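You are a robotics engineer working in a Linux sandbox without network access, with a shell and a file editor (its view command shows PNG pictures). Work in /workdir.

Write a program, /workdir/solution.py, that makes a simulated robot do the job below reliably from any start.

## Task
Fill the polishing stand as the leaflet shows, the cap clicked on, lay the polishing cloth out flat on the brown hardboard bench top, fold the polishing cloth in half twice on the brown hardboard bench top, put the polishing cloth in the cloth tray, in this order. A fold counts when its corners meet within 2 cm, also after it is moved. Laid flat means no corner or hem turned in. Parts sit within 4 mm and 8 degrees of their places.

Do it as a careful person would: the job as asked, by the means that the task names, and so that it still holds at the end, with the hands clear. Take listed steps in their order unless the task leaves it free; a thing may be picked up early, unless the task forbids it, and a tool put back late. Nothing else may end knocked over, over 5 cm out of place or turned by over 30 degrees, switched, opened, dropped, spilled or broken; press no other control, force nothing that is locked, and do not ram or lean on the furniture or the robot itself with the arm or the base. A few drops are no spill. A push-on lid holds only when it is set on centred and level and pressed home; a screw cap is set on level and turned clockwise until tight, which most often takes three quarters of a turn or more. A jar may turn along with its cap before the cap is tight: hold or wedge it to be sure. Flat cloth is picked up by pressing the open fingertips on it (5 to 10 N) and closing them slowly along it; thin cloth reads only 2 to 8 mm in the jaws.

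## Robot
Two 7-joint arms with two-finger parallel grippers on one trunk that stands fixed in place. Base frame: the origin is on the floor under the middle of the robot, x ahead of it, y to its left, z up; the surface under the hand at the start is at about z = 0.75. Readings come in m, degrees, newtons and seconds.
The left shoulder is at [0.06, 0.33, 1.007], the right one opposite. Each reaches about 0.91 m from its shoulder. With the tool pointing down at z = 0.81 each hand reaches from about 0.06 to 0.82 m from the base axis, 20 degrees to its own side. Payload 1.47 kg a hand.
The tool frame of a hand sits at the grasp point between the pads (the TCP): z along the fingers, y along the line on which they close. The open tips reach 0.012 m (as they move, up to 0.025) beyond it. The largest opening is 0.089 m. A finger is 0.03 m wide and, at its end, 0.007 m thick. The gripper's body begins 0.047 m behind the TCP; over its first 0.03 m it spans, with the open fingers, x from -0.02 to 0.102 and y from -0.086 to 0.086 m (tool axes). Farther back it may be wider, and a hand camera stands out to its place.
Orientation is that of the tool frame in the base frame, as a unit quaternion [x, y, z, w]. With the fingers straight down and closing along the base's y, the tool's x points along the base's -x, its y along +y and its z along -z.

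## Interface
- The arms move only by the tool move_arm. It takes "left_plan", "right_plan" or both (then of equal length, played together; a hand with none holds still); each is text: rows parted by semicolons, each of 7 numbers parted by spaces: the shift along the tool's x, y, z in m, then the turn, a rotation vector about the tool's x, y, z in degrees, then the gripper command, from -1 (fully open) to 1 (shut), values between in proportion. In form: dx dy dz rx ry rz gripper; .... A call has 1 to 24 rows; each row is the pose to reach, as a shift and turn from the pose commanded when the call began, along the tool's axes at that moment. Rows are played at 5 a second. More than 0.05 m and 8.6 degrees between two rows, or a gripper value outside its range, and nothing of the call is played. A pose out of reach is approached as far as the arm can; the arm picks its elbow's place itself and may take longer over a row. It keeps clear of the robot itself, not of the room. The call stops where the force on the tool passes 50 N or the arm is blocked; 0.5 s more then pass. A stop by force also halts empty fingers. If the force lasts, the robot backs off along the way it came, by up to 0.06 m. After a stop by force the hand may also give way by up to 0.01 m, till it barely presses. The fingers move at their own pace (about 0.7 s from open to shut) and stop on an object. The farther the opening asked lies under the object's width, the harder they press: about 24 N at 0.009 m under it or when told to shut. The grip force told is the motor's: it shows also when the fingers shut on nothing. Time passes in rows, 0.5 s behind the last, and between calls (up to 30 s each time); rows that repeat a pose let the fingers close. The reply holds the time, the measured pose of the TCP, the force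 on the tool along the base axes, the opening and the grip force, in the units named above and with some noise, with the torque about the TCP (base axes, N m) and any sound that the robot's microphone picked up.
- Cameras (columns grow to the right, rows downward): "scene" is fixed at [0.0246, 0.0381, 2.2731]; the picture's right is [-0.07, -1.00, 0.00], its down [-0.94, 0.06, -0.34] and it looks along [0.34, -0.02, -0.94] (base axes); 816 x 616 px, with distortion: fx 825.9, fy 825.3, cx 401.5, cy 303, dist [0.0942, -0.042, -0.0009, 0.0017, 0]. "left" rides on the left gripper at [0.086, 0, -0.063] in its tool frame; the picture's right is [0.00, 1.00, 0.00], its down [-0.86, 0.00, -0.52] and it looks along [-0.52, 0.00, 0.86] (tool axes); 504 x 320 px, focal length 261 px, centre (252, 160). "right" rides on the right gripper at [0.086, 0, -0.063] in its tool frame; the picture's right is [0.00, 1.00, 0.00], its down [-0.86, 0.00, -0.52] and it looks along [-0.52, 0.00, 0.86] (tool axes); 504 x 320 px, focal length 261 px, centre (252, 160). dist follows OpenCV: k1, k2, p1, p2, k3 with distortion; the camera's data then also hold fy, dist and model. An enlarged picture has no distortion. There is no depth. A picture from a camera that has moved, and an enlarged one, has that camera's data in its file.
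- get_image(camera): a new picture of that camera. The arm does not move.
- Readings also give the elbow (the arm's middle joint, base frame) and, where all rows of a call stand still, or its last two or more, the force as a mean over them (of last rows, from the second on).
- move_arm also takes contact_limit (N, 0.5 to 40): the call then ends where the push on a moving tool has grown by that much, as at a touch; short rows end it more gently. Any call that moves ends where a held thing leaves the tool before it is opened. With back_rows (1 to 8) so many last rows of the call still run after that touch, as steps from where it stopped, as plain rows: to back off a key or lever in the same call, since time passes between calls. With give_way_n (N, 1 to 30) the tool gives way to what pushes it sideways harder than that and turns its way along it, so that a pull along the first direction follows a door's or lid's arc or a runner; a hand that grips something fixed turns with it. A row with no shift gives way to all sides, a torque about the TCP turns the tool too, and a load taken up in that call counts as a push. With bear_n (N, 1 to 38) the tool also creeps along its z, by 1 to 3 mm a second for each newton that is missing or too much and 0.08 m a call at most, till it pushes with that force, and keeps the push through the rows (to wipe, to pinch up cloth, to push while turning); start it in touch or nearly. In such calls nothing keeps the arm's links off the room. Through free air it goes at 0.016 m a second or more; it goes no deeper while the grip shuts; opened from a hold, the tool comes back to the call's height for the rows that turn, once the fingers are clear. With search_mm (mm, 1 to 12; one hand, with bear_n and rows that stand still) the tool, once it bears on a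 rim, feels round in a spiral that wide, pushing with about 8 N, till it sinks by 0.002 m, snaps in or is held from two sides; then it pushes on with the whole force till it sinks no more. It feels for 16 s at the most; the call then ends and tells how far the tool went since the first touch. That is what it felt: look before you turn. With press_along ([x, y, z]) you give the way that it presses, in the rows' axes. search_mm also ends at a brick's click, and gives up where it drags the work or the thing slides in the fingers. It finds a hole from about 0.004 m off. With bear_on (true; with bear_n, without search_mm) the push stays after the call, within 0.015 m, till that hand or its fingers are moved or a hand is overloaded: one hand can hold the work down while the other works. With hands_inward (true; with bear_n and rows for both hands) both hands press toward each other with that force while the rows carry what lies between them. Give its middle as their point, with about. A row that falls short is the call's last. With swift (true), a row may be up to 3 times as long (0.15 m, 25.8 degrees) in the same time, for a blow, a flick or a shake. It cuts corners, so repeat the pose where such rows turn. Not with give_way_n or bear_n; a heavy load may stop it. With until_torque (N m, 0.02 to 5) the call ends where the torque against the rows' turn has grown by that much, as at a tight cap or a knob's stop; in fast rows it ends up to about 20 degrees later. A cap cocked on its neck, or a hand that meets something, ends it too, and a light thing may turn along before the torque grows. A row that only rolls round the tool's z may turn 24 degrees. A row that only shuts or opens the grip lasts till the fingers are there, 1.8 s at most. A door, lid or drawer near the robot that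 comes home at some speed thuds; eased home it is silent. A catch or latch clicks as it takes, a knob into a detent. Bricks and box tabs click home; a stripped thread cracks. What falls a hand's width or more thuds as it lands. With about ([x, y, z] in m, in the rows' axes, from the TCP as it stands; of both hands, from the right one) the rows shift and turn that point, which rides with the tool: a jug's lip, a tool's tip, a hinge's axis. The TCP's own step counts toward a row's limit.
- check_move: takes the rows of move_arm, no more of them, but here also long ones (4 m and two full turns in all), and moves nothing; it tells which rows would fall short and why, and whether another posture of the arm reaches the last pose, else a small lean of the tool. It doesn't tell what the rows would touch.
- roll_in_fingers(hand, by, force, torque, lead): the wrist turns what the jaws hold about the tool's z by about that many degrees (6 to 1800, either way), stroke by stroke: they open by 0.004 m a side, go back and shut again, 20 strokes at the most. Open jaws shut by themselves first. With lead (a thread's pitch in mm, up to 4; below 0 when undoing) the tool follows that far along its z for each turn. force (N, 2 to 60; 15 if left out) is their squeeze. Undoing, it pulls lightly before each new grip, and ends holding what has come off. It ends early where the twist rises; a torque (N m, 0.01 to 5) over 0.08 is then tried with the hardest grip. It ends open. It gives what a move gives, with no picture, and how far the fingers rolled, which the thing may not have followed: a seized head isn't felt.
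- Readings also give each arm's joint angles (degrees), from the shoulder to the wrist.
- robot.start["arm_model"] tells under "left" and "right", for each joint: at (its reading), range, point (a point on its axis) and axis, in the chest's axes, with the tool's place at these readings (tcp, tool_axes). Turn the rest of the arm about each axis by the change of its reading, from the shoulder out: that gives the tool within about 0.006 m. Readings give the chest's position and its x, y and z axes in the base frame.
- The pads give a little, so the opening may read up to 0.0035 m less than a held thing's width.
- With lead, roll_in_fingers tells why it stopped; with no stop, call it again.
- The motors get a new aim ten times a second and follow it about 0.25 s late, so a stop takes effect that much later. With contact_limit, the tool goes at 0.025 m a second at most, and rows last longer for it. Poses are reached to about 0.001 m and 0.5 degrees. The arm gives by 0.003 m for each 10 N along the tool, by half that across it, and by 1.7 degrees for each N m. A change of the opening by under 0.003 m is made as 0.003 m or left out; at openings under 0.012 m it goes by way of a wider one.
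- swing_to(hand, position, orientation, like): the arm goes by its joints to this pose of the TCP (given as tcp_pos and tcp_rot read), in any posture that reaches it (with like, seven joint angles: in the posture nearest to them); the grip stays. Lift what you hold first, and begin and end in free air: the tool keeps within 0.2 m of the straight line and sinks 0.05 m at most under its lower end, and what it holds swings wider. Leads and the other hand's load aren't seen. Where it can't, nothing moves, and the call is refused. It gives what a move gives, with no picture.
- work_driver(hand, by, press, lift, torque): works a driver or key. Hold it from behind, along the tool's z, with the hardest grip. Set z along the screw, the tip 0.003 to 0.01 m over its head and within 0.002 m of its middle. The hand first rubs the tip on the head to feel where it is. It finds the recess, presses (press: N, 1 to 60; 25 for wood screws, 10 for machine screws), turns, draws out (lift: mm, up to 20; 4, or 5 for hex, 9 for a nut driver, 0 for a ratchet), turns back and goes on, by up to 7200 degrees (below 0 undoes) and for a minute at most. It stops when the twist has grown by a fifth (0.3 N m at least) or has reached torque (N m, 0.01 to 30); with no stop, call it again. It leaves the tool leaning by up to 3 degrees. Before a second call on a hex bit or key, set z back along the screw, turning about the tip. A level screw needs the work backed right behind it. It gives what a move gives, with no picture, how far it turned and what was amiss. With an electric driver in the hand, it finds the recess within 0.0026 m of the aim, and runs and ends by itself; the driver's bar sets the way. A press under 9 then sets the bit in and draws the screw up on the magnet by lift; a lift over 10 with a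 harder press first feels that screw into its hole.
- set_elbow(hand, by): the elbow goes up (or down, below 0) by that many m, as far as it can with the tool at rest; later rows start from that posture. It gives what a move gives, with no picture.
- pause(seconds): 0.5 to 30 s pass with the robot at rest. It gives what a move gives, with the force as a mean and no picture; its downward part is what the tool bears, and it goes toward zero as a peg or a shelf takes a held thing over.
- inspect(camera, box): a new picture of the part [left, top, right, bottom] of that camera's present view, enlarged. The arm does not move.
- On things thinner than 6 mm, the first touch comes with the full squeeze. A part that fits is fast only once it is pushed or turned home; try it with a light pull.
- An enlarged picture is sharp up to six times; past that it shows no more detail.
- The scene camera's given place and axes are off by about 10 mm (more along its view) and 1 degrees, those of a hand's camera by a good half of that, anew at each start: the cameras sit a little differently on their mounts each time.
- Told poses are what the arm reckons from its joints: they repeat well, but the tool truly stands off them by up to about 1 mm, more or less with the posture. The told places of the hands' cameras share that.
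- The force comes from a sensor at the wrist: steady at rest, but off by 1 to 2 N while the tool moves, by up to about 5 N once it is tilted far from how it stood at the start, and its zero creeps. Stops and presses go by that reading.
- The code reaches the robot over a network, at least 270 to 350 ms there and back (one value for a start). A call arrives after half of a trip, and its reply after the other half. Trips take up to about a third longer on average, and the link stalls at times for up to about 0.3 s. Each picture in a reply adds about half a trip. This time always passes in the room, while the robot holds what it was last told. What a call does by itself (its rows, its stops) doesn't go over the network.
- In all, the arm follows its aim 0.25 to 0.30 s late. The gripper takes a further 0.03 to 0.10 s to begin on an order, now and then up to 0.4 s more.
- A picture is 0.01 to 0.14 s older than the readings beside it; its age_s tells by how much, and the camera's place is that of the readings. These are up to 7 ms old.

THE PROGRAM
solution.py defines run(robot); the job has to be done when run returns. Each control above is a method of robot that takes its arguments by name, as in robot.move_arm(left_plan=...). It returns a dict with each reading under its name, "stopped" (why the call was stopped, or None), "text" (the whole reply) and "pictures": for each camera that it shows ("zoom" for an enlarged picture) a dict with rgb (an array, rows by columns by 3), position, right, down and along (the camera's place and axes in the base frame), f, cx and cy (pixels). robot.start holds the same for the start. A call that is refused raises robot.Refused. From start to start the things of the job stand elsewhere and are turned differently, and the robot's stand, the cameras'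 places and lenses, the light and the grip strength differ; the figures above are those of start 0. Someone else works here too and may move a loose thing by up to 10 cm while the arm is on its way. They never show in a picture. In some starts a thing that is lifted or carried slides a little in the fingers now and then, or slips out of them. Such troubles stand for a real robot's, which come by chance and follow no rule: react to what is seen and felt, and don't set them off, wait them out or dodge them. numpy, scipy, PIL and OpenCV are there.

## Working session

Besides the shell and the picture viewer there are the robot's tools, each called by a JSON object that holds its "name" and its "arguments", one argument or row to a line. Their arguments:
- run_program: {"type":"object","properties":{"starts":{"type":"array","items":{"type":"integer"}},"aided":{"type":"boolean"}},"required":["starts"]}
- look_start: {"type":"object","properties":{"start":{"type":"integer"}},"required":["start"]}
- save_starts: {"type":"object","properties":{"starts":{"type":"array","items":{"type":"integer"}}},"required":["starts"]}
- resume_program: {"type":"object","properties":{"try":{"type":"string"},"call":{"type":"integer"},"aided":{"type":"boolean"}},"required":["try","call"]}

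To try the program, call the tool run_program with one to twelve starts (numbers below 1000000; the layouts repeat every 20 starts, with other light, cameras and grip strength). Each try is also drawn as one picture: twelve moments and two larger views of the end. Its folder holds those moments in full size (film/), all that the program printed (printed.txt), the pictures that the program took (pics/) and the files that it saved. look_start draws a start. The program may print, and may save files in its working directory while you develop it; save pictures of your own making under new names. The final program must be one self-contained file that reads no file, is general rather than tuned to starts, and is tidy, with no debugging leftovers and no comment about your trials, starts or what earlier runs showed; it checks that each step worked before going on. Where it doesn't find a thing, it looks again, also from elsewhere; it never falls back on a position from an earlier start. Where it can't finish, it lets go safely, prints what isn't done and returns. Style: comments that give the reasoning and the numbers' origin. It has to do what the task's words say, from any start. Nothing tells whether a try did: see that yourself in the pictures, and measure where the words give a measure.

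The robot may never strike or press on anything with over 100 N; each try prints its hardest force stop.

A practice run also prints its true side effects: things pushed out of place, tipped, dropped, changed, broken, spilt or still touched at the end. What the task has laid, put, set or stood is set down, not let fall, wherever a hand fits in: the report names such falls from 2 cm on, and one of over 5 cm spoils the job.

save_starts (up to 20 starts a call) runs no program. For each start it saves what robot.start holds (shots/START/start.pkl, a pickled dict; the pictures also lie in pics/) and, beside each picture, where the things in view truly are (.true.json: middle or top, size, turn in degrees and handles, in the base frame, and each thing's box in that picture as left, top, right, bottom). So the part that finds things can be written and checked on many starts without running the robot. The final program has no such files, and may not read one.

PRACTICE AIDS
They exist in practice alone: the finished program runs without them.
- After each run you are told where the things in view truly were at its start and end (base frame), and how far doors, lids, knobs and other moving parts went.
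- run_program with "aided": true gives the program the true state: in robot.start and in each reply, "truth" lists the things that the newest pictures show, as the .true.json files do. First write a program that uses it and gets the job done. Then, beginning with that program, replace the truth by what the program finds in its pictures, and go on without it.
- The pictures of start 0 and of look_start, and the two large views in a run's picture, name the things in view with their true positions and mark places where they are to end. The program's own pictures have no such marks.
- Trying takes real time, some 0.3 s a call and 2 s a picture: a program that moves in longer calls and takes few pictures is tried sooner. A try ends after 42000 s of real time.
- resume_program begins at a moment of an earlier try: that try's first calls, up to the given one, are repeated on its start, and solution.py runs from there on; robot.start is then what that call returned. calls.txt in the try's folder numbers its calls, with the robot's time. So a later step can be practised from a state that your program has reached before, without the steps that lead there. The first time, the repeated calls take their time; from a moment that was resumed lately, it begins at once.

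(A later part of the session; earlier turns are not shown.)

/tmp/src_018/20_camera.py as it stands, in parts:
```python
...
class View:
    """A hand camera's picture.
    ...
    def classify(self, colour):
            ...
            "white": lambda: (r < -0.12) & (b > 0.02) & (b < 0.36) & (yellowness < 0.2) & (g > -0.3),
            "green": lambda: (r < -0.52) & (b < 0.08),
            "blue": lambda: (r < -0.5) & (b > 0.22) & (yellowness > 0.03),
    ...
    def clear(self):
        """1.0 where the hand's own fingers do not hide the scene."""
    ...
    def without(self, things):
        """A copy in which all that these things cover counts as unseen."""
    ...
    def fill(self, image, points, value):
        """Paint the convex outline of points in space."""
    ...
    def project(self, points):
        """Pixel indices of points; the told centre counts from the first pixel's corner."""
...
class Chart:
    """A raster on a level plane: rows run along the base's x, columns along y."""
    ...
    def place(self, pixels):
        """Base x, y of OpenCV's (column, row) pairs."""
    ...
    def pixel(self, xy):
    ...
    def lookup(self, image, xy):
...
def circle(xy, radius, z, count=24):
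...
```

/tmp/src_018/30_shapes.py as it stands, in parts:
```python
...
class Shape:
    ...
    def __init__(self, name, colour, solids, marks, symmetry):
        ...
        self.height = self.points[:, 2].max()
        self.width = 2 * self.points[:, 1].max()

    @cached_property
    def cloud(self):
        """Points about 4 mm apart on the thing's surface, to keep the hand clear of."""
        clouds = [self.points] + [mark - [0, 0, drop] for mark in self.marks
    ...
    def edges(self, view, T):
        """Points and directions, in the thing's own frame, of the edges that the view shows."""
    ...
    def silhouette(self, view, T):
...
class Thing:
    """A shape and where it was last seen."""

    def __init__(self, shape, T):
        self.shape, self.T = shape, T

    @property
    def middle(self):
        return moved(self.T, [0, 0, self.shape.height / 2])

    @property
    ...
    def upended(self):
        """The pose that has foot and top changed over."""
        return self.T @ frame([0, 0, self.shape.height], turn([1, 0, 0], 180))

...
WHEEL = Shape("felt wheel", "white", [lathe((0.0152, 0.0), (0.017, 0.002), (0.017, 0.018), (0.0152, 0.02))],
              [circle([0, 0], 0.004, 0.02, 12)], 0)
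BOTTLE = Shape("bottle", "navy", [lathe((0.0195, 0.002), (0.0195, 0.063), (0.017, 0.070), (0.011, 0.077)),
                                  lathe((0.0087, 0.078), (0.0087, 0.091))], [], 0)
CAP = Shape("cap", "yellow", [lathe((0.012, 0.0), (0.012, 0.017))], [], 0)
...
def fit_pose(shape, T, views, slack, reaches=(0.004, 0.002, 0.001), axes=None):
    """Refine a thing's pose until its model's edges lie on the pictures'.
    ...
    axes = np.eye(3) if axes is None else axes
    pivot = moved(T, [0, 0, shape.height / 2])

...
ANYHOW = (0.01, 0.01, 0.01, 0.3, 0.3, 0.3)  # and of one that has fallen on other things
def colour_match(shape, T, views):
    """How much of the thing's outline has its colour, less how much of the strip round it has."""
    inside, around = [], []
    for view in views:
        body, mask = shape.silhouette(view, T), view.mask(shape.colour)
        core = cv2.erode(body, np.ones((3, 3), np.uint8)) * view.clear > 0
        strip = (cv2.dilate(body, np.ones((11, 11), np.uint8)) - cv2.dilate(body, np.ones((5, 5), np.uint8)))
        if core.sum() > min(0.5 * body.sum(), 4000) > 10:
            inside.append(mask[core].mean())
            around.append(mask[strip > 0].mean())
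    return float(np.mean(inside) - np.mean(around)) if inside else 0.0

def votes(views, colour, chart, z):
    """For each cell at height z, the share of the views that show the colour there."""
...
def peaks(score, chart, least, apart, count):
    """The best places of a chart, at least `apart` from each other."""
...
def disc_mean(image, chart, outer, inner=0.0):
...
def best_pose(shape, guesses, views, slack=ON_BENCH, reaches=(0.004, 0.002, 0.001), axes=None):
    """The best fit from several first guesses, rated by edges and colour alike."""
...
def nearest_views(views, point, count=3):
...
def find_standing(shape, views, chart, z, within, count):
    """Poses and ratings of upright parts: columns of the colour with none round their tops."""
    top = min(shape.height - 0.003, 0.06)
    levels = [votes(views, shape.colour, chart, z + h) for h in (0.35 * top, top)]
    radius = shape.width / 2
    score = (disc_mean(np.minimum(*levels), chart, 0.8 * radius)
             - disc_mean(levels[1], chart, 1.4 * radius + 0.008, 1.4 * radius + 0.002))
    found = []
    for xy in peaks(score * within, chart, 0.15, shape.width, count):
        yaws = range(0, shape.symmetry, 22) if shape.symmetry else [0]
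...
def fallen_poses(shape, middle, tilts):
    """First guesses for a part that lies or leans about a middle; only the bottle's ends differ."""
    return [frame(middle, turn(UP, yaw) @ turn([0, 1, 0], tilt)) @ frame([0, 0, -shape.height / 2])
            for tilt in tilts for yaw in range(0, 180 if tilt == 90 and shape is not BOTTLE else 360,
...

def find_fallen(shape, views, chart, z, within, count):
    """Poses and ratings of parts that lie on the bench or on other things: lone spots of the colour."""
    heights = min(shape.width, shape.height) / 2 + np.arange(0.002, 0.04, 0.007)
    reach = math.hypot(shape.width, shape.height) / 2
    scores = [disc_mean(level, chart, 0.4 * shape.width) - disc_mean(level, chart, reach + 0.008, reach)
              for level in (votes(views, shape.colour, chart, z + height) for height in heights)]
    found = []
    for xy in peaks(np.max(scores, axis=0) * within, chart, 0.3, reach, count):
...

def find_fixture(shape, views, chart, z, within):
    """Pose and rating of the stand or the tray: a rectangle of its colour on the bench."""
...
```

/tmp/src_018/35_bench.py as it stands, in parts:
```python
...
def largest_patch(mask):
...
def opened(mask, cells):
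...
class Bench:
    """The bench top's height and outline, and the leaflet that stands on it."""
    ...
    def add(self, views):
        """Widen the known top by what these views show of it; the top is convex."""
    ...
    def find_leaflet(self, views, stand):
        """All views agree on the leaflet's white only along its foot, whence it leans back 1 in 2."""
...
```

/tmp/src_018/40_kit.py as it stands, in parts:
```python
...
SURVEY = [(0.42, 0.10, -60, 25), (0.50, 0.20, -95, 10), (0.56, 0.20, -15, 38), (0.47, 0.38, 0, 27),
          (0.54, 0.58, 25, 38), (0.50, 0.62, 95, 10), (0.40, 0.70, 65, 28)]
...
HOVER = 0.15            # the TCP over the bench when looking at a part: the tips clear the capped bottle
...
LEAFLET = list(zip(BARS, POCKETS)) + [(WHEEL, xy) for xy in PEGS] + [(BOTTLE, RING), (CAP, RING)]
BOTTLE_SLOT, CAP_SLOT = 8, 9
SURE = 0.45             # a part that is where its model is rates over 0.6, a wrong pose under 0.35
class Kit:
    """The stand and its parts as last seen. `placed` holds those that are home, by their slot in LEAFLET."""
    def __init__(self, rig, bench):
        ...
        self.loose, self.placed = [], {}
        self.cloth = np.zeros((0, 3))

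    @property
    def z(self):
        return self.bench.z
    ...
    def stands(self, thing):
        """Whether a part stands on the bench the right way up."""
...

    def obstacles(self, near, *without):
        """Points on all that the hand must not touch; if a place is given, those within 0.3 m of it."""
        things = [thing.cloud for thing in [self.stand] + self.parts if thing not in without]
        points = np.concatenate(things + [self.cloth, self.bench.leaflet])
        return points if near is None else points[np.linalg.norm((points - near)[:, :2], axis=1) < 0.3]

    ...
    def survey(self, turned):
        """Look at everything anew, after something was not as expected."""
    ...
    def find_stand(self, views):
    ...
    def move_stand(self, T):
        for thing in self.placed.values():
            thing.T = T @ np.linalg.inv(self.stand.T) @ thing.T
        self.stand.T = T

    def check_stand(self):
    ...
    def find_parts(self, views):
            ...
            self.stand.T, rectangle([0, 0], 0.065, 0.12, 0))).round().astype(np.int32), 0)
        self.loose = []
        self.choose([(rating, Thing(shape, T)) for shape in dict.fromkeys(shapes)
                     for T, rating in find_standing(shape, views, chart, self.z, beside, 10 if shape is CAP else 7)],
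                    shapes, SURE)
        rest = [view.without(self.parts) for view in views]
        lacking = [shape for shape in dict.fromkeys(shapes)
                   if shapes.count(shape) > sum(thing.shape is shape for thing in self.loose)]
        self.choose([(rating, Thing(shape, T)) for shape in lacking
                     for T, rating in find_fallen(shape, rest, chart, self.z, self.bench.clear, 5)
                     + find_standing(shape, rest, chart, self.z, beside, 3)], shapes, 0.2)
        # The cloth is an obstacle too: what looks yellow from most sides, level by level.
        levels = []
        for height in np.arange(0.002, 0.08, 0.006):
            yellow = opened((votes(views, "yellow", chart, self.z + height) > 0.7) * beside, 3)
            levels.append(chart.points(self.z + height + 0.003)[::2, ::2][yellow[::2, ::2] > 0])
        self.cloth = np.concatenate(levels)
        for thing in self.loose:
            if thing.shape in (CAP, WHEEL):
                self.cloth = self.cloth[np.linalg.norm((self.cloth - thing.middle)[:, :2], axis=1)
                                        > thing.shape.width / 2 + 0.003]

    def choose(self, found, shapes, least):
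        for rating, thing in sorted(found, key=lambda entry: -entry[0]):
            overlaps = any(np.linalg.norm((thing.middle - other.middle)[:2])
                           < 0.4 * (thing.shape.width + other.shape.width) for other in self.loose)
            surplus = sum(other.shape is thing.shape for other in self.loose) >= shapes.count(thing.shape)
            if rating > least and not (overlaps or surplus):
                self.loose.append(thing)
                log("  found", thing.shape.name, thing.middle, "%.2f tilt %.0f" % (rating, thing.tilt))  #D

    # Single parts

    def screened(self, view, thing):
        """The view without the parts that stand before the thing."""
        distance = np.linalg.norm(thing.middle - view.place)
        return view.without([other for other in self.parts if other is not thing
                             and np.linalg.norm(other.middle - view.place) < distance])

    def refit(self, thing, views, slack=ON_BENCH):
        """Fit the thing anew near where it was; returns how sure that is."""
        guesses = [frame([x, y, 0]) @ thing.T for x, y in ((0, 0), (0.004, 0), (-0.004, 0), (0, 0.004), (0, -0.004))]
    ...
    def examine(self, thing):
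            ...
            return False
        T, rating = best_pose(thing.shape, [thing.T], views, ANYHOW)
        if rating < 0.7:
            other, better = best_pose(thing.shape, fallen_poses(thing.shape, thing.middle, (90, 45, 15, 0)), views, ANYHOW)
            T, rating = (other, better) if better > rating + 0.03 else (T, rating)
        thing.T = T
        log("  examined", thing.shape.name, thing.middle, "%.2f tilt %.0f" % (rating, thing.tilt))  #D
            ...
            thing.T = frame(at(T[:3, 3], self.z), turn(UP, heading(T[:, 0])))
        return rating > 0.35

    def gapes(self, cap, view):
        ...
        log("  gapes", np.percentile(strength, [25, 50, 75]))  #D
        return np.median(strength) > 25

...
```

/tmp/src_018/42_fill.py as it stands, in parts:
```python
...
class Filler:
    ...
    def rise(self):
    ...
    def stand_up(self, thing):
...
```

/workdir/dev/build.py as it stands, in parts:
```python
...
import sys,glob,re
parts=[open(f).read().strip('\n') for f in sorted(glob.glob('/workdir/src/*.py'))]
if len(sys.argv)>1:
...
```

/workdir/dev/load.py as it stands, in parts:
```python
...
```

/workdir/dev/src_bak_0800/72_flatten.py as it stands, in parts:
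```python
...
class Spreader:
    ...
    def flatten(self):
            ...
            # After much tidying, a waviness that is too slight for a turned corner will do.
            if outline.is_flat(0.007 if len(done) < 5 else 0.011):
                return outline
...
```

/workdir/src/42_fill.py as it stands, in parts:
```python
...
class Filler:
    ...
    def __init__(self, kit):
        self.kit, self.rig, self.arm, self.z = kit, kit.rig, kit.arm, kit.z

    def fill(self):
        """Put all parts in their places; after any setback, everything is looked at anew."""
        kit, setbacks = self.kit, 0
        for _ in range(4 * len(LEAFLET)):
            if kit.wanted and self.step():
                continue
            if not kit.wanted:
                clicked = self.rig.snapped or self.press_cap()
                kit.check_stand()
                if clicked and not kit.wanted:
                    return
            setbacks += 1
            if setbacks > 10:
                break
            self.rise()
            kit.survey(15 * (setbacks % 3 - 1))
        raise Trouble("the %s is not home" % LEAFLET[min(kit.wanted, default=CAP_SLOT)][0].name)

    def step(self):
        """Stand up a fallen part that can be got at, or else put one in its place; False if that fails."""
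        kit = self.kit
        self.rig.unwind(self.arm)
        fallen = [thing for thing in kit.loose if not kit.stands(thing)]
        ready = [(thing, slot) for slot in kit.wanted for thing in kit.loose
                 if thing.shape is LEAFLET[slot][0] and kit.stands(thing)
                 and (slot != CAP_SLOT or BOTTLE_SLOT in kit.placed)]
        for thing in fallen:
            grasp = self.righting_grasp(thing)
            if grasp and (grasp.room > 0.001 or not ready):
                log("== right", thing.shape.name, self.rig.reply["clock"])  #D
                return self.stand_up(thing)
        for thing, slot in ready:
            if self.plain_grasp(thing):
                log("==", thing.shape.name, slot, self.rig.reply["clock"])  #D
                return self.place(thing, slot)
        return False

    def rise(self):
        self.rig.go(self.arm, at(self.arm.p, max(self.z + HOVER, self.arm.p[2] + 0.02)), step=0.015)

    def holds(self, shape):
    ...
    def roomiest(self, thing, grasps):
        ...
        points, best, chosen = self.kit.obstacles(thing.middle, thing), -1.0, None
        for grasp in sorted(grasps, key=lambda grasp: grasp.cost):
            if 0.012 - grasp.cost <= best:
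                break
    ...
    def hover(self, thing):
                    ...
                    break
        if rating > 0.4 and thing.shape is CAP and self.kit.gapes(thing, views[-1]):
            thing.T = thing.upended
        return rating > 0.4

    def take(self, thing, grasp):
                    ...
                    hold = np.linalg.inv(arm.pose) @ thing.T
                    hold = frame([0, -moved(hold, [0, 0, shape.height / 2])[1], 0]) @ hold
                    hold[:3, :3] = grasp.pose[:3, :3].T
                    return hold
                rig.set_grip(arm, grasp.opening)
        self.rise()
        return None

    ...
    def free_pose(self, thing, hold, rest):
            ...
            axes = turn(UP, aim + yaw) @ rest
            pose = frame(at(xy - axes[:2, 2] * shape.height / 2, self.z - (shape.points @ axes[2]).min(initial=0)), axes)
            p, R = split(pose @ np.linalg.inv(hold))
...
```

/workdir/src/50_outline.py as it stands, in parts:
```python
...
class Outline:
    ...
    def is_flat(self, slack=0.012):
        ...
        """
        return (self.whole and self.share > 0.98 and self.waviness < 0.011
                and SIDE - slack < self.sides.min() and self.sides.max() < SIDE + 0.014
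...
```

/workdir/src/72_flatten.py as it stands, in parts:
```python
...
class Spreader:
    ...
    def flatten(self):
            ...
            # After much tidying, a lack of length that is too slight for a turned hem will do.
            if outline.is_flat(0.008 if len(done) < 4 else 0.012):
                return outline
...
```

```bash
cd /workdir && python3 - <<'E'
def sub(f,a,b,n=1):
    s=open('/workdir/src/'+f).read(); assert s.count(a)==n,(f,s.count(a),a[:60]); open('/workdir/src/'+f,'w').write(s.replace(a,b))
sub('50_outline.py','self.share > 0.98 and','self.share > 0.99 and')
sub('72_flatten.py','len(done) < 4 else','len(done) < 5 else')
# A1: white in the shade
sub('20_camera.py','''            "green": lambda''','''            "shaded white": lambda: (r < -0.1) & (b > -0.1) & (b < 0.36) & (yellowness < 0.25) & (g > -0.6),
            "green": lambda''')
sub('30_shapes.py','''        self.width = 2 * self.points[:, 1].max()
''','''        self.width = 2 * self.points[:, 1].max()
        self.waist = UP * solids[0][:, 2].max() / 2        # the middle of its body
        # In the shade white takes on the tint of the bench or the cloth beside it.
        self.shades = [colour, "shaded white"] if colour == "white" else [colour]
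''')
sub('30_shapes.py','''        return moved(self.T, [0, 0, self.shape.height / 2])
''','''        return moved(self.T, self.shape.waist)
''')
sub('30_shapes.py','frame([0, 0, self.shape.height], turn([1, 0, 0], 180))','frame(2 * self.shape.waist, turn([1, 0, 0], 180))')
sub('30_shapes.py','''        self.shape, self.T = shape, T
''','''        self.shape, self.T, self.rating = shape, T, rating
''')
sub('30_shapes.py','def __init__(self, shape, T):','def __init__(self, shape, T, rating=1.0):')
sub('30_shapes.py','"""A shape and where it was last seen."""','"""A shape, where it was last seen, and how sure that find was."""')
sub('30_shapes.py','pivot = moved(T, [0, 0, shape.height / 2])','pivot = moved(T, shape.waist)')
sub('30_shapes.py','''    inside, around = [], []
    for view in views:
        body, mask = shape.silhouette(view, T), view.mask(shape.colour)
''','''    matches = []
    for view in views:
        body = shape.silhouette(view, T)
''')
sub('30_shapes.py','''            inside.append(mask[core].mean())
            around.append(mask[strip > 0].mean())
    return float(np.mean(inside) - np.mean(around)) if inside else 0.0''','''            matches.append([mask[core].mean() - mask[strip > 0].mean() for mask in map(view.mask, shape.shades)])
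    return float(np.mean(matches, axis=0).max()) if matches else 0.0''')
sub('30_shapes.py','''    levels = [votes(views, shape.colour, chart, z + h) for h in (0.35 * top, top)]
    radius = shape.width / 2
    score = (disc_mean(np.minimum(*levels), chart, 0.8 * radius)
             - disc_mean(levels[1], chart, 1.4 * radius + 0.008, 1.4 * radius + 0.002))
    found = []
    for xy in peaks(score * within,''','''    radius, scores, found = shape.width / 2, [], []
    for shade in shape.shades:
        levels = [votes(views, shade, chart, z + h) for h in (0.35 * top, top)]
        scores.append(disc_mean(np.minimum(*levels), chart, 0.8 * radius)
                      - disc_mean(levels[1], chart, 1.4 * radius + 0.008, 1.4 * radius + 0.002))
    for xy in peaks(np.max(scores, axis=0) * within,''')
sub('30_shapes.py','@ frame([0, 0, -shape.height / 2])','@ frame(-shape.waist)')
sub('30_shapes.py','''np.arange(0.002, 0.04, 0.007)
    reach = math.hypot(shape.width, shape.height) / 2
    scores = [disc_mean(level, chart, 0.4 * shape.width) - disc_mean(level, chart, reach + 0.008, reach)
              for level in (votes(views, shape.colour, chart, z + height) for height in heights)]
''','''np.arange(0.002, 0.062, 0.007)
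    reach = math.hypot(shape.width, shape.height) / 2
    scores = [np.max([disc_mean(level, chart, 0.4 * shape.width) - disc_mean(level, chart, reach + 0.008, reach)
                      for level in (votes(views, shade, chart, z + height) for shade in shape.shades)], axis=0)
              for height in heights]
''')
# kit
sub('40_kit.py','''        self.cloth = np.zeros((0, 3))

''','''        self.cloth = np.zeros((0, 3))
        self.phantoms = []                 # finds that a close look has not borne out

''')
sub('40_kit.py','''    def obstacles(self, near, *without):
        """Points on all that the hand must not touch; if a place is given, those within 0.3 m of it."""
        things = [thing.cloud for thing in [self.stand] + self.parts if thing not in without]
        points = np.concatenate(things + [self.cloth, self.bench.leaflet])
''','''    def rigid(self, *without):
        """Points on the stand, the parts and the leaflet."""
        return np.concatenate([thing.cloud for thing in [self.stand] + self.parts if thing not in without]
                              + [self.bench.leaflet])

    def obstacles(self, near, *without):
        """Points on all that the hand must not touch; if a place is given, those within 0.3 m of it."""
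        points = np.concatenate([self.rigid(*without), self.cloth])
''')
s=open('/workdir/src/40_kit.py').read()
i=s.index('        self.loose = []\n        self.choose('); j=s.index('    # Single parts')
s=s[:i]+'''        self.loose = []
        self.choose([Thing(shape, *find) for shape in dict.fromkeys(shapes)
                     for find in find_standing(shape, views, chart, self.z, beside, 10 if shape is CAP else 7)], shapes, SURE)
        # The cloth's tips would pass for a fallen cap, and the leaflet's foot for a fallen wheel.
        cloth = largest_patch(opened(votes(views, "yellow", chart, self.z + THICKNESS) > 0.7, 3))
        free = cv2.erode(self.bench.clear, np.ones((11, 11), np.uint8))
        rest = [view.without(self.parts) for view in views]
        lacking = [shape for shape in dict.fromkeys(shapes)
                   if shapes.count(shape) > sum(thing.shape is shape for thing in self.loose)]
        self.choose([Thing(shape, *find) for shape in lacking
                     for find in find_fallen(shape, rest, chart, self.z, free * (1 - cloth * (shape is CAP)), 5)
                     + find_standing(shape, rest, chart, self.z, beside, 3)], shapes, 0.2)
        self.find_cloth(views, beside)

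    def find_cloth(self, views, within):
        """The cloth is an obstacle too: what looks yellow from most sides, level by level."""
        chart, levels = self.bench.chart, []
        for height in np.arange(0.002, 0.08, 0.006):
            yellow = opened((votes(views, "yellow", chart, self.z + height) > 0.7) * within, 3)
            levels.append(chart.points(self.z + height + 0.003)[::2, ::2][yellow[::2, ::2] > 0])
        self.cloth = np.concatenate(levels)
        for thing in self.loose:
            if thing.shape in (CAP, WHEEL):
                self.cloth = self.cloth[np.linalg.norm((self.cloth - thing.middle)[:, :2], axis=1)
                                        > thing.shape.width / 2 + 0.003]

    def choose(self, found, shapes, least):
        """Take up the best finds that are still wanted; one that has proved false before lets others go first."""
        def merit(thing):
            return thing.rating - 0.2 * sum(phantom.shape is thing.shape and math.dist(phantom.middle, thing.middle) < 0.02
                                            for phantom in self.phantoms)

        for thing in sorted(found, key=merit, reverse=True):
            overlaps = any(np.linalg.norm((thing.middle - other.middle)[:2])
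                           < 0.4 * (thing.shape.width + other.shape.width) for other in self.loose)
            surplus = sum(other.shape is thing.shape for other in self.loose) >= shapes.count(thing.shape)
            if thing.rating > least and not (overlaps or surplus):
                self.loose.append(thing)
                log("  found", thing.shape.name, thing.middle, "%.2f tilt %.0f" % (thing.rating, thing.tilt))  #D

'''+s[j:]
open('/workdir/src/40_kit.py','w').write(s)
sub('40_kit.py','''        T, rating = best_pose(thing.shape, [thing.T], views, ANYHOW)
        if rating < 0.7:''','''        T, rating = best_pose(thing.shape, [thing.T] + [thing.upended] * (thing.shape is BOTTLE), views, ANYHOW)
        if rating < 0.7:''')
sub('40_kit.py','''        thing.T = T
        log("  examined"''','''        if rating < 0.35:
            self.phantoms.append(copy.copy(thing))
        thing.T = T
        log("  examined"''')
sub('40_kit.py','return rating > 0.35','return rating >= 0.35')
sub('40_kit.py','np.median(strength) > 25','np.median(strength) > 8')
# fill
sub('42_fill.py','''        self.kit, self.rig, self.arm, self.z = kit, kit.rig, kit.arm, kit.z
''','''        self.kit, self.rig, self.arm, self.z = kit, kit.rig, kit.arm, kit.z
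        self.missed = []                   # the tool's poses in grasps that have failed
''')
s=open('/workdir/src/42_fill.py').read()
i=s.index('    def fill(self):'); j=s.index('    def rise(self):')
s=s[:i]+'''    def fill(self):
        """Put all parts in their places; after any setback, everything is looked at anew."""
        kit, setbacks = self.kit, 0
        if self.draw_cloth_away(kit.loose):
            kit.survey(15)
        for _ in range(5 * len(LEAFLET)):
            if kit.wanted and self.step():
                continue
            if not kit.wanted:
                clicked = self.rig.snapped or self.press_cap()
                kit.check_stand()
                if clicked and not kit.wanted:
                    return
            setbacks += 1
            if setbacks > 14:
                break
            self.rise()
            kit.survey(15 * (setbacks % 3 - 1))
            # A part that is not to be seen may lie behind the cloth or against it.
            hidden = sum(thing.rating > SURE for thing in kit.loose) < len(kit.wanted) and setbacks % 3 == 0
            if self.draw_cloth_away([kit.stand] if hidden else kit.loose, hidden):
                kit.survey(15 * (setbacks % 3 - 1))
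        raise Trouble("the %s is not home" % LEAFLET[min(kit.wanted, default=CAP_SLOT)][0].name)

    def step(self):
        """Stand up a fallen part that can be got at, or else put one in its place; False if that fails."""
        kit = self.kit
        self.rig.unwind(self.arm)
        fallen = [thing for thing in kit.loose if not kit.stands(thing)]
        ready = sorted(((thing, slot) for slot in kit.wanted for thing in kit.loose
                        if thing.shape is LEAFLET[slot][0] and kit.stands(thing)
                        and (slot != CAP_SLOT or BOTTLE_SLOT in kit.placed)), key=lambda entry: entry[0].rating < SURE)
        # What is doubtful or hemmed in waits until the parts that are at hand have been cleared away.
        waits = any(thing.rating > SURE for thing, _ in ready)
        for thing in fallen:
            grasp = self.righting_grasp(thing)
            if grasp and (grasp.room > 0.001 and thing.rating > 0.35 or not waits):
                log("== right", thing.shape.name, self.rig.reply["clock"])  #D
                return self.stand_up(thing)
        for thing, slot in ready:
            if self.plain_grasp(thing):
                log("==", thing.shape.name, slot, self.rig.reply["clock"])  #D
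                return self.place(thing, slot)
        return False

    def draw_cloth_away(self, things, anyhow=False):
        """Lift the heap's near side and draw it to the right, if it crowds one of these things; False if not.

        Fingers that take a part within 0.02 m of the heap could catch a hem with it.
        """
        kit, rig, arm = self.kit, self.rig, self.arm
        foot = kit.cloth[kit.cloth[:, 2] < self.z + 0.008, :2]
        if not things or len(foot) < 300:
            return False
        gaps = spatial.cKDTree(np.concatenate([thing.cloud for thing in things])[:, :2]).query(foot)[0]
        log("  cloth gap %.0f" % (1000 * gaps.min()))  #D
        if gaps.min() > 0.02 and not anyhow or foot[gaps.argmin(), 1] < kit.stand.T[1, 3] - 0.36:
            return False
        hands = Hands(rig, kit.bench, kit.rigid())
        # The foot's points lie 4 mm apart, so a spot with cloth all round it has some 150 within 0.028 m.
        inner = spatial.cKDTree(foot).query_ball_point(foot, 0.028, return_length=True) > 130
        spots = sorted(foot[inner], key=lambda xy: math.dist(xy, foot[gaps.argmin()]))[::3]
        for xy, yaw in itertools.product(spots, (-90, -45, 0)):
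            R = tool(yaw)
            if hands.room(at(xy, self.z + tip_reach(0.05)), R, 0.05) > 0.02 and hands.pitch_for(arm, xy, yaw, 0.05, [0]) == 0:
                break
        else:
            return False
        log("== draw cloth", xy, yaw)  #D
        rig.travel({arm: (at(xy, self.z + HOVER), R, 0.05)}, self.z + HOVER)
        if hands.pinch({arm: xy}):
            hands.shift({arm: [(at(-right * Y, up), None) for right, up in ((0.02, 0.04), (0.07, 0.08), (0.12, 0.06), (0.13, 0.02))]})
        hands.withdraw([arm], 0.05)
        return True

'''+s[j:]
open('/workdir/src/42_fill.py','w').write(s)
sub('42_fill.py','''        for grasp in sorted(grasps, key=lambda grasp: grasp.cost):
            if 0.012''','''        for grasp, failed in itertools.product(grasps, self.missed):
            apart = np.linalg.inv(failed) @ thing.T @ grasp.pose
            if np.linalg.norm(apart[:3, 3]) < 0.012 and np.trace(apart[:3, :3]) > 2.85:       # turned by under 22 degrees
                grasp.cost += 0.01
        for grasp in sorted(grasps, key=lambda grasp: grasp.cost):
            if 0.012''')
sub('42_fill.py','''        if rating > 0.4 and thing.shape is CAP and self.kit.gapes(thing, views[-1]):
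            thing.T = thing.upended
''','''        if rating <= 0.4:
            self.kit.phantoms.append(thing)
        elif thing.shape is CAP and self.kit.gapes(thing, views[-1]):
            thing.T = thing.upended
''')
sub('42_fill.py','''                rig.set_grip(arm, grasp.opening)
        self.rise()''','''                rig.set_grip(arm, grasp.opening)
        self.missed.append(frame(p, R))
        self.rise()''')
sub('42_fill.py','moved(hold, [0, 0, shape.height / 2])[1]','moved(hold, shape.waist)[1]')
sub('42_fill.py','axes[:2, 2] * shape.height / 2','axes[:2] @ shape.waist')
E
grep -n "gapes" runs/018_start*/log.txt | awk '{print $1,$3,$4,$5,$6}' | head -20; grep -n "SURVEY\|SABOT\|TRUTH" runs/018_start7/log.txt | cut -c1-150 | head -8
```

```text
runs/018_start0/log.txt:159: [ 0. 0. 52.2385]
runs/018_start1/log.txt:164: [ 0. 0. 12.7009]
runs/018_start10/log.txt:204: [0. 0. 1.0069] 
runs/018_start11/log.txt:119: [0. 0. 0.3166] 
runs/018_start2/log.txt:154: [ 0. 0. 45.4103]
runs/018_start5/log.txt:302: [ 0. 13.0935 77.4537]
runs/018_start5/log.txt:333: [ 0. 56.8807 116.0052]
runs/018_start5/log.txt:366: [ 10.3681 17.5954 106.2132]
runs/018_start5/log.txt:397: [ 0. 16.778 104.2175]
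runs/018_start6/log.txt:121: [ 0. 2.3922 85.162
runs/018_start8/log.txt:118: [ 0. 0. 15.896]
runs/018_start9/log.txt:151: [ 0. 0.6493 35.5581]
110:  SABOTAGE bottle 14 18 [0.5222 0.4719 0.8837]
112:SURVEY t=317
135:  TRUTH survey [{'name': 'compound bar', 'centre': [0.564, 0.507, 0.788], 'yaw': 90.0, 'tilt': 0, 'foot_top_z': [0.758, 0.818]}, {'name': 'felt wh
140:SURVEY t=408
163:  TRUTH survey [{'name': 'compound bar', 'centre': [0.564, 0.508, 0.788], 'yaw': 90.0, 'tilt': 0, 'foot_top_z': [0.758, 0.818]}, {'name': 'felt wh
168:SURVEY t=501
191:  TRUTH survey [{'name': 'compound bar', 'centre': [0.564, 0.508, 0.788], 'yaw': 90.0, 'tilt': 0, 'foot_top_z': [0.758, 0.818]}, {'name': 'felt wh
195:SURVEY t=580
```

```bash
cd /workdir && ls dev | tr '\n' ' '; echo; sed -n '112,139p' runs/018_start7/log.txt | cut -c1-130; cat dev/state.py | head -30
```

```text
build.py debug.py ed.py fake.py fake2.py hs.sh kin.py last.sh lastn.sh layouts.pkl load.py looks.py mont.py pick.py queue.txt res.sh rp.py seq.py short.sh src_bak_0800 state state.py t_cal.py t_col.py t_ears.py t_fold.py t_geo.py t_geo2.py t_grip.py t_hold.py t_ov.py t_pairs.py t_parts.py t_reach.py t_room.py t_x.py tops.sh 
SURVEY t=317
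stand [0.5329 0.542  0.7505] 0.29154651877382154 0.6789906695570238
stand [0.5327 0.5422 0.7505] 0.24586992530595633 0.659410771895558
  refit brown bar 0.67 [0.5649 0.6311 0.757 ] [-0.4308 -0.0776 -2.6397]
  check 0 True 0.67 off 2.0
  refit white bar 0.79 [0.5644 0.5891 0.7579] [-0.0234 -0.5828 -0.844 ]
  check 1 True 0.79 off 1.3
  refit green bar 0.81 [0.5652 0.5475 0.7575] [ 0.8786 -1.305  -2.7068]
  check 2 True 0.81 off 1.4
  refit blue bar 0.72 [0.5639 0.5054 0.7578] [-0.3059 -1.6013 -2.7675]
  check 3 True 0.72 off 1.5
  refit felt wheel 0.86 [0.4974 0.6229 0.7583] [ 0.7773  0.2886 -0.4859]
  check 4 True 0.86 off 0.9
  refit felt wheel 0.79 [0.4988 0.5681 0.7585] [ 0.9931 -0.7568 -0.2397]
  check 5 True 0.79 off 1.0
  refit felt wheel 0.65 [0.4979 0.5152 0.7586] [ 0.7764  1.0366 -0.09  ]
  check 6 True 0.65 off 0.9
  refit felt wheel 0.76 [0.4978 0.4602 0.7584] [-1.2216 -0.1247 -0.1304]
  check 7 True 0.76 off 1.5
  refit bottle 0.00 [0.5631 0.456  0.7599] [ 0.047  -2.3208  1.4393]
  check 8 False 0.00 off 0.0
  found cap [0.4043 0.6245 0.759 ] 0.91 tilt 0
  found bottle [0.5318 0.529  0.7803] 0.43 tilt 26
  TRUTH survey [{'name': 'compound bar', 'centre': [0.564, 0.507, 0.788], 'yaw': 90.0, 'tilt': 0, 'foot_top_z': [0.758, 0.818]}, {
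== right bottle 370.9
  examined bottle [0.5306 0.5258 0.7854] 0.51 tilt 99
  refit bottle 0.55 [0.5269 0.4808 0.7922] [ 0.689  -0.2526  0.    ]
  down [ 0.3541  0.5947 32.7908]
"""state.py run starts...: what a resumed cloth experiment needs, from that run's records"""
exec(open('/workdir/dev/load.py').read())
log=lambda *a:None
run=sys.argv[1]
for n in sys.argv[2:]:
    d='/workdir/runs/%s_start%s/'%(run,n); rec=pickle.load(open(d+'rec.pkl','rb')); txt=open(d+'log.txt').read().split('\n')
    nums=lambda l:[float(x) for x in re.findall(r'-?\d+\.\d*(?:e-?\d+)?',l)]
    last=lambda k:nums([l for l in txt if l.startswith(k)][-1])
    st=last('stand'); tr=last('tray ['); z=last('calibrate')[6]
    arm=lambda a:[q for q in rec if q['arm']==a]
    mount={a:arm(a)[-1]['mount'] for a in('left','right')}; col={a:arm(a)[-1]['bench'] for a in('left','right')}
    V=lambda a,k:[View(q['pic'],mount[a],q['w'],col[a]) for q in arm(a)[:k]]
    b=Bench(); b.z=z; stand=Thing(STAND,frame(st[:3],turn(UP,st[3]))); L=V('left',10); b.add(L); b.find_leaflet(L,stand); b.add(V('right',6))
    clocks={int(l.split()[0]):float(l.split()[1]) for l in open(d+'calls.txt') if l[0].isdigit()}
    pickle.dump(dict(mount=mount,col=col,z=z,stand=stand.T,tray=frame(at(tr[:2],z),turn(UP,tr[2])),site=np.array(last('site')[:2]),bench={k:v for k,v in vars(b).items() if k!='chart'},clocks=clocks),open('/workdir/dev/state/%s_%s.pkl'%(run,n),'wb'))
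```

```bash
cd /workdir && cat > dev/t_fallen.py <<'E'
exec(open('/workdir/dev/load.py').read())
log=lambda *a:print(*a) if a[0].strip().startswith(('found','examined')) else None
run,n=sys.argv[1],sys.argv[2]; d='/workdir/runs/%s_start%s/'%(run,n); rec=pickle.load(open(d+'rec.pkl','rb')); txt=open(d+'log.txt').read().split('\n')
nums=lambda l:[float(x) for x in re.findall(r'-?\d+\.\d*(?:e-?\d+)?',l)]
z=nums([l for l in txt if l.startswith('calibrate')][-1])[6]
L=[q for q in rec if q['arm']=='left']; V=[View(q['pic'],L[-1]['mount'],q['w'],L[-1]['bench']) for q in L]
first=[i for i,v in enumerate(V) if np.linalg.norm(v.told_place[:2]-SURVEY[0][:2])<0.004 and v.told_place[2]>1.15]
print(first)
s0=pickle.load(open('/workdir/shots/%s/start.pkl'%n,'rb'))
class Robot: start=s0
rig=Rig(Robot); b=Bench(); b.z=z; kit=Kit(rig,b); kit.find_stand(V[:10]); b.add(V[:10]); b.find_leaflet(V[:10],kit.stand)
for k in map(int,sys.argv[3:]):
    i=first[k]; print('survey',k,i); t0=time.time()
    kit.close_views=lambda:V[i+7:i+10]; kit.overview=lambda t:V[i:i+7]
    kit.survey(0) if k else kit.find_parts(V[:10]); print('placed',list(kit.placed),'%.1fs'%(time.time()-t0))
    print([(t['name'][-6:],t['centre'],t.get('tilt')) for t in things(L[i:i+10]) if any(w in t['name'] for w in('bar','wheel','bottle','cap')) and (t.get('tilt') or 0)>3])
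    for t in kit.loose:
        if t.tilt>1 and t.rating>0.3:
            kit.view_from=lambda p:V[i+10:i+13]; kit.examine(t); g=Filler(kit).righting_grasp(t)
            if g: p,R=split(t.T@g.pose); print('grasp',p,R[:,2],R[:,1],'room',g.room,'cost',g.cost,'axis',t.T[:3,2])
    if k==0:
        foot=kit.cloth[kit.cloth[:,2]<z+0.008,:2]; print('gap %.0f'%(1000*spatial.cKDTree(np.concatenate([t.cloud for t in kit.loose])[:,:2]).query(foot)[0].min()),len(foot))
E
python3 dev/t_fallen.py 018 7 1 2 2>&1 | tail -20
```

```text
[0, 53, 67, 81, 95, 109, 123, 137, 151, 165, 179]
survey 1 53
  found cap [0.4043 0.6245 0.759 ] 0.91 tilt 0
  found bottle [0.5294 0.5302 0.7918] 0.35 tilt 89
placed [0, 1, 2, 3, 4, 5, 6, 7] 13.4s
[]
  examined bottle [0.5293 0.5295 0.797 ] 0.41 tilt 11
grasp [0.516  0.5252 0.829 ] [ 0.  0. -1.] [ 0.3107 -0.9505  0.    ] room 0.008030006492223551 cost -0.0073617207603813 axis [-0.0749  0.1719  0.9823]
survey 2 67
  found cap [0.4044 0.6248 0.759 ] 0.87 tilt 0
  found bottle [0.5325 0.5283 0.7787] 0.38 tilt 91
placed [0, 1, 2, 3, 4, 5, 6, 7] 17.0s
[]
  examined bottle [0.5304 0.5295 0.7763] 0.46 tilt 16
grasp [0.5309 0.5276 0.7943] [ 0. -0. -1.] [ 0.9653  0.2613 -0.    ] room 0.0 cost -0.01090500484208197 axis [-0.0735  0.2714  0.9597]
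```

```bash
cd /workdir && python3 - <<'E'
exec(open('/workdir/dev/load.py').read())
rec=pickle.load(open('runs/018_start7/rec.pkl','rb')); L=[q for q in rec if q['arm']=='left']
ims=[L[i]['pic']['rgb'][...,::-1] for i in (60,61,62,63,64,65)]
cv2.imwrite('/tmp/m.png',np.vstack([np.hstack(ims[:3]),np.hstack(ims[3:])]))
print([t for t in L[63]['truth'] if 'bottle' in t['name'] or 'polish' in t['name'] and 'cloth' not in t['name']])
E
```

```text
[{'name': 'alloy polish', 'centre': [0.529, 0.521, 0.792], 'size': [0.039, 0.039, 0.091], 'yaw': -175.0, 'tilt': 88, 'foot_top_z': [0.766, 0.817]}, {'name': 'polish cap', 'centre': [0.404, 0.625, 0.758], 'size': [0.024, 0.024, 0.017], 'yaw': 141.0, 'tilt': 0, 'foot_top_z': [0.75, 0.767]}, {'name': 'polish tray', 'top': [0.414, -0.181, 0.754], 'size': [0.224, 0.224], 'yaw': -70.0}, {'name': 'polishing stand', 'centre': [0.533, 0.543, 0.769], 'size': [0.23, 0.12, 0.038], 'yaw': -90.0, 'tilt': 0, 'foot_top_z': [0.75, 0.788]}]
```

View /tmp/m.png

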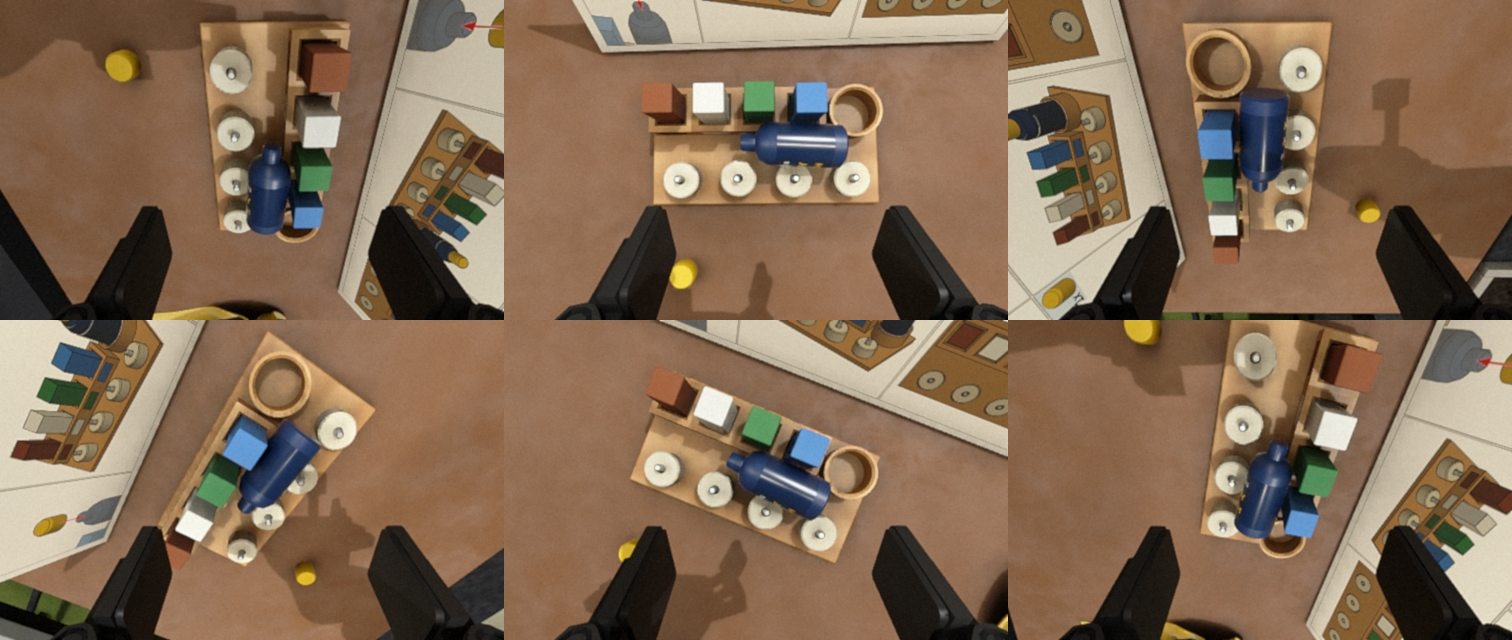

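```bash
cd /workdir && cat >> dev/t_fallen.py <<'E'
if os.environ.get('DBG'):
    t=Thing(BOTTLE,frame([0.529,0.521,0.792],turn(UP,90)@turn([0,1,0],90))@frame([0,0,-0.0455]))
    for name,vs in(('plain',V[63:66]),('screened',[kit.screened(v,t) for v in V[63:66]])):
        T,e=fit_pose(BOTTLE,t.T,vs,ANYHOW); print(name,'edges',e,'colour',colour_match(BOTTLE,T,vs),Thing(BOTTLE,T).middle,T[:3,2])
    ims=[]
    for v in vs:
        im=v.rgb[...,::-1].copy(); im[v.mask('navy')>0]=(255,0,255); im=(im*(0.5+0.5*v.clear[...,None])).astype(np.uint8)
        for u in v.project(moved(T,BOTTLE.edges(v,T)[0])): cv2.circle(im,tuple(u.round().astype(int).tolist()),1,(0,255,0),-1)
        ims.append(im)
    cv2.imwrite('/tmp/m.png',np.hstack(ims))
E
DBG=1 python3 dev/t_fallen.py 018 7 1 2>&1 | tail -2
```

```text
plain edges 0.6209086775779724 colour 0.8782034516334534 [0.5287 0.5124 0.7924] [0.0538 0.9937 0.0987]
screened edges 0.6717626452445984 colour 0.9279757738113403 [0.5287 0.5123 0.7927] [0.0546 0.9927 0.108 ]
```

View /tmp/m.png

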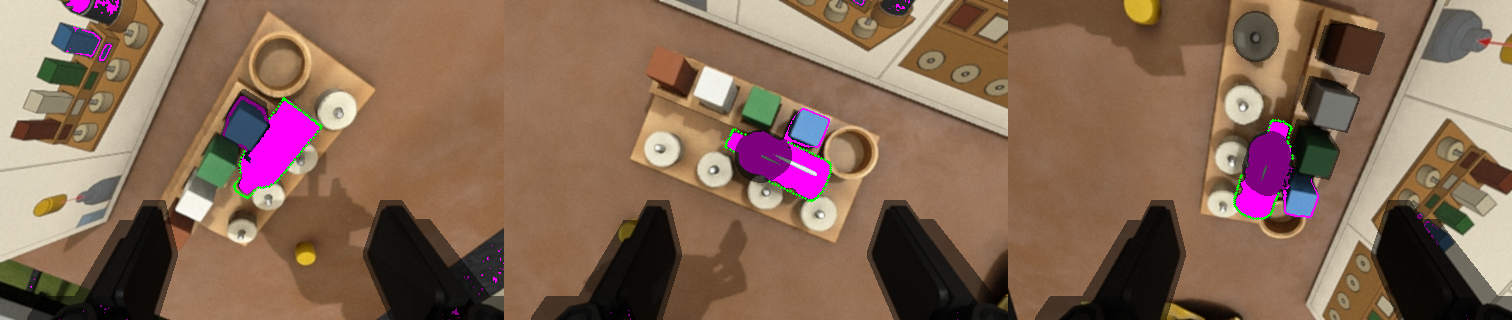

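```bash
cd /workdir && python3 - <<'E'
def sub(f,a,b,n=1):
    s=open('/workdir/src/'+f).read(); assert s.count(a)==n,(f,s.count(a),a[:60]); open('/workdir/src/'+f,'w').write(s.replace(a,b))
s=open('/workdir/src/30_shapes.py').read()
i=s.index('def find_fallen('); j=s.index('def find_fixture(')
s=s[:i]+'''def find_fallen(shape, views, chart, z, within, count, tilts=(90, 25)):
    """Poses and ratings of parts that lie on the bench or on other things: lone spots of the colour."""
    heights = min(shape.width, shape.height) / 2 + np.arange(0.002, 0.062, 0.007)
    reach = math.hypot(shape.width, shape.height) / 2
    levels = [votes(views, shade, chart, z + height) for shade in shape.shades for height in heights]
    scores = [disc_mean(level, chart, 0.4 * shape.width) - disc_mean(level, chart, reach + 0.008, reach) for level in levels]
    found = []
    for xy in peaks(np.max(scores, axis=0) * within, chart, 0.3, reach, count):
        # A tall spot scores at several heights; its middle is at the middle one.
        column = np.array([chart.lookup(score, xy[None])[0] for score in scores])
        middles = [at(xy, z + np.tile(heights, len(shape.shades))[column > 0.9 * column.max()].mean())]
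        # A long one scores all along, so the middle of its whole patch is tried as well.
        labels = ndimage.label(levels[column.argmax()] > 0.7)[0]
        patch = labels == labels[tuple(chart.pixel(xy)[::-1].round().astype(int))]
        centre = chart.points(middles[0][2])[patch].mean(axis=0)
        middles += [centre] * (0.004 < math.dist(centre, middles[0]) < reach)
        found.append(max((best_pose(shape, fallen_poses(shape, middle, tilts), nearest_views(views, middle, 4), ANYHOW)
                          for middle in middles), key=lambda fit: fit[1]))
    return found


'''+s[j:]
open('/workdir/src/30_shapes.py','w').write(s)
sub('40_kit.py','''            other, better = best_pose(thing.shape, fallen_poses(thing.shape, thing.middle, (90, 45, 15, 0)), views, ANYHOW)
            T, rating = (other, better) if better > rating + 0.03 else (T, rating)
''','''            chart, tilts = Chart(thing.middle[:2] - 0.12, thing.middle[:2] + 0.12, 0.002), (90, 45, 15, 0)
            near = np.linalg.norm(chart.points(thing.middle[2]) - thing.middle, axis=-1) < 0.03
            fits = find_fallen(thing.shape, views, chart, self.z, near, 1, tilts)
            fits.append(best_pose(thing.shape, fallen_poses(thing.shape, thing.middle, tilts), views, ANYHOW))
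            other, better = max(fits, key=lambda fit: fit[1])
            T, rating = (other, better) if better > rating + 0.03 else (T, rating)
''')
E
python3 dev/t_fallen.py 018 7 1 2 3 2>&1 | tail -20; for n in 0 3 4 ; do python3 dev/t_fallen.py 018 $n 0 1 2>&1 | cut -c1-140| grep -v "0\.[6-9][0-9] tilt 0$"; done
```

```text
  found cap [0.4043 0.6245 0.759 ] 0.91 tilt 0
  found bottle [0.5299 0.5139 0.7986] 0.54 tilt 76
placed [0, 1, 2, 3, 4, 5, 6, 7] 23.4s
[]
  examined bottle [0.5296 0.5125 0.7949] 0.66 tilt 80
grasp [0.5298 0.5145 0.8093] [-0.0434 -0.4981 -0.866 ] [ 0.9962 -0.0867  0.    ] room 0.0 cost -0.010988296524077804 axis [0.0854 0.9814 0.1721]
survey 2 67
  found cap [0.4044 0.6248 0.759 ] 0.87 tilt 0
  found bottle [0.5299 0.5115 0.7895] 0.59 tilt 90
placed [0, 1, 2, 3, 4, 5, 6, 7] 20.8s
[]
  examined bottle [0.5288 0.5123 0.7917] 0.73 tilt 86
grasp [0.5287 0.5103 0.8001] [-0.0316 -0.499  -0.866 ] [ 0.998  -0.0631  0.    ] room 0.0 cost -0.010843570552454891 axis [0.063  0.9952 0.0756]
survey 3 81
  found cap [0.4044 0.6244 0.759 ] 0.90 tilt 0
  found bottle [0.5292 0.5117 0.7902] 0.70 tilt 89
placed [0, 1, 2, 3, 4, 5, 6, 7] 14.3s
[]
  examined bottle [0.5287 0.5111 0.7899] 0.73 tilt 86
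grasp [0.5286 0.5091 0.7982] [-0.0306 -0.4991 -0.866 ] [ 0.9981 -0.0612  0.    ] room 0.0 cost -0.010833944330385915 axis [0.0611 0.9959 0.0663]
[0, 16]
survey 0 0
placed [] 16.7s
[]
gap 4 1806
survey 1 16
  found white bar [0.6353 0.5429 0.7624] 0.92 tilt 89
placed [0] 36.4s
[('nd bar', [0.635, 0.543, 0.762], 90)]
  examined white bar [0.6351 0.5423 0.7639] 0.97 tilt 90
grasp [0.6276 0.5522 0.783 ] [ 0.3003 -0.3998 -0.866 ] [ 0.7995  0.6007 -0.    ] room 0.031023205966369476 cost -0.010618958251689122 axis [
[0, 34, 51, 73, 86, 99, 111, 123, 136, 149, 161]
survey 0 0
placed [] 18.2s
[]
gap 11 1214
survey 1 34
  found felt wheel [0.4632 0.5019 0.7662] 0.93 tilt 18
  found felt wheel [0.516  0.5432 0.7546] 0.50 tilt 87
placed [0, 1, 2, 3] 33.8s
[(' wheel', [0.464, 0.501, 0.765], 19)]
  examined felt wheel [0.4631 0.5022 0.7659] 0.92 tilt 19
grasp [0.4549 0.5019 0.7886] [ 0.4997  0.0163 -0.866 ] [ 0.0326 -0.9995 -0.    ] room 0.011520389636983444 cost -0.006057685162569815 axis [
  examined felt wheel [0.5148 0.544  0.7531] 0.43 tilt 83
[0, 51, 68, 81, 94, 107, 120, 133, 146, 159, 172]
survey 0 0
placed [] 18.7s
[]
gap 59 1956
survey 1 51
  found bottle [0.3528 0.5644 0.7734] 0.58 tilt 82
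placed [0, 1, 2, 3, 4, 5, 6, 7] 25.5s
[]
  examined bottle [0.3509 0.5669 0.7679] 0.79 tilt 92
grasp [0.3509 0.5565 0.7779] [-0.001  0.866 -0.5  ] [ 1.      0.0011 -0.    ] room 0.01420543576538934 cost -0.010768782465895597 axis [ 0.0
```

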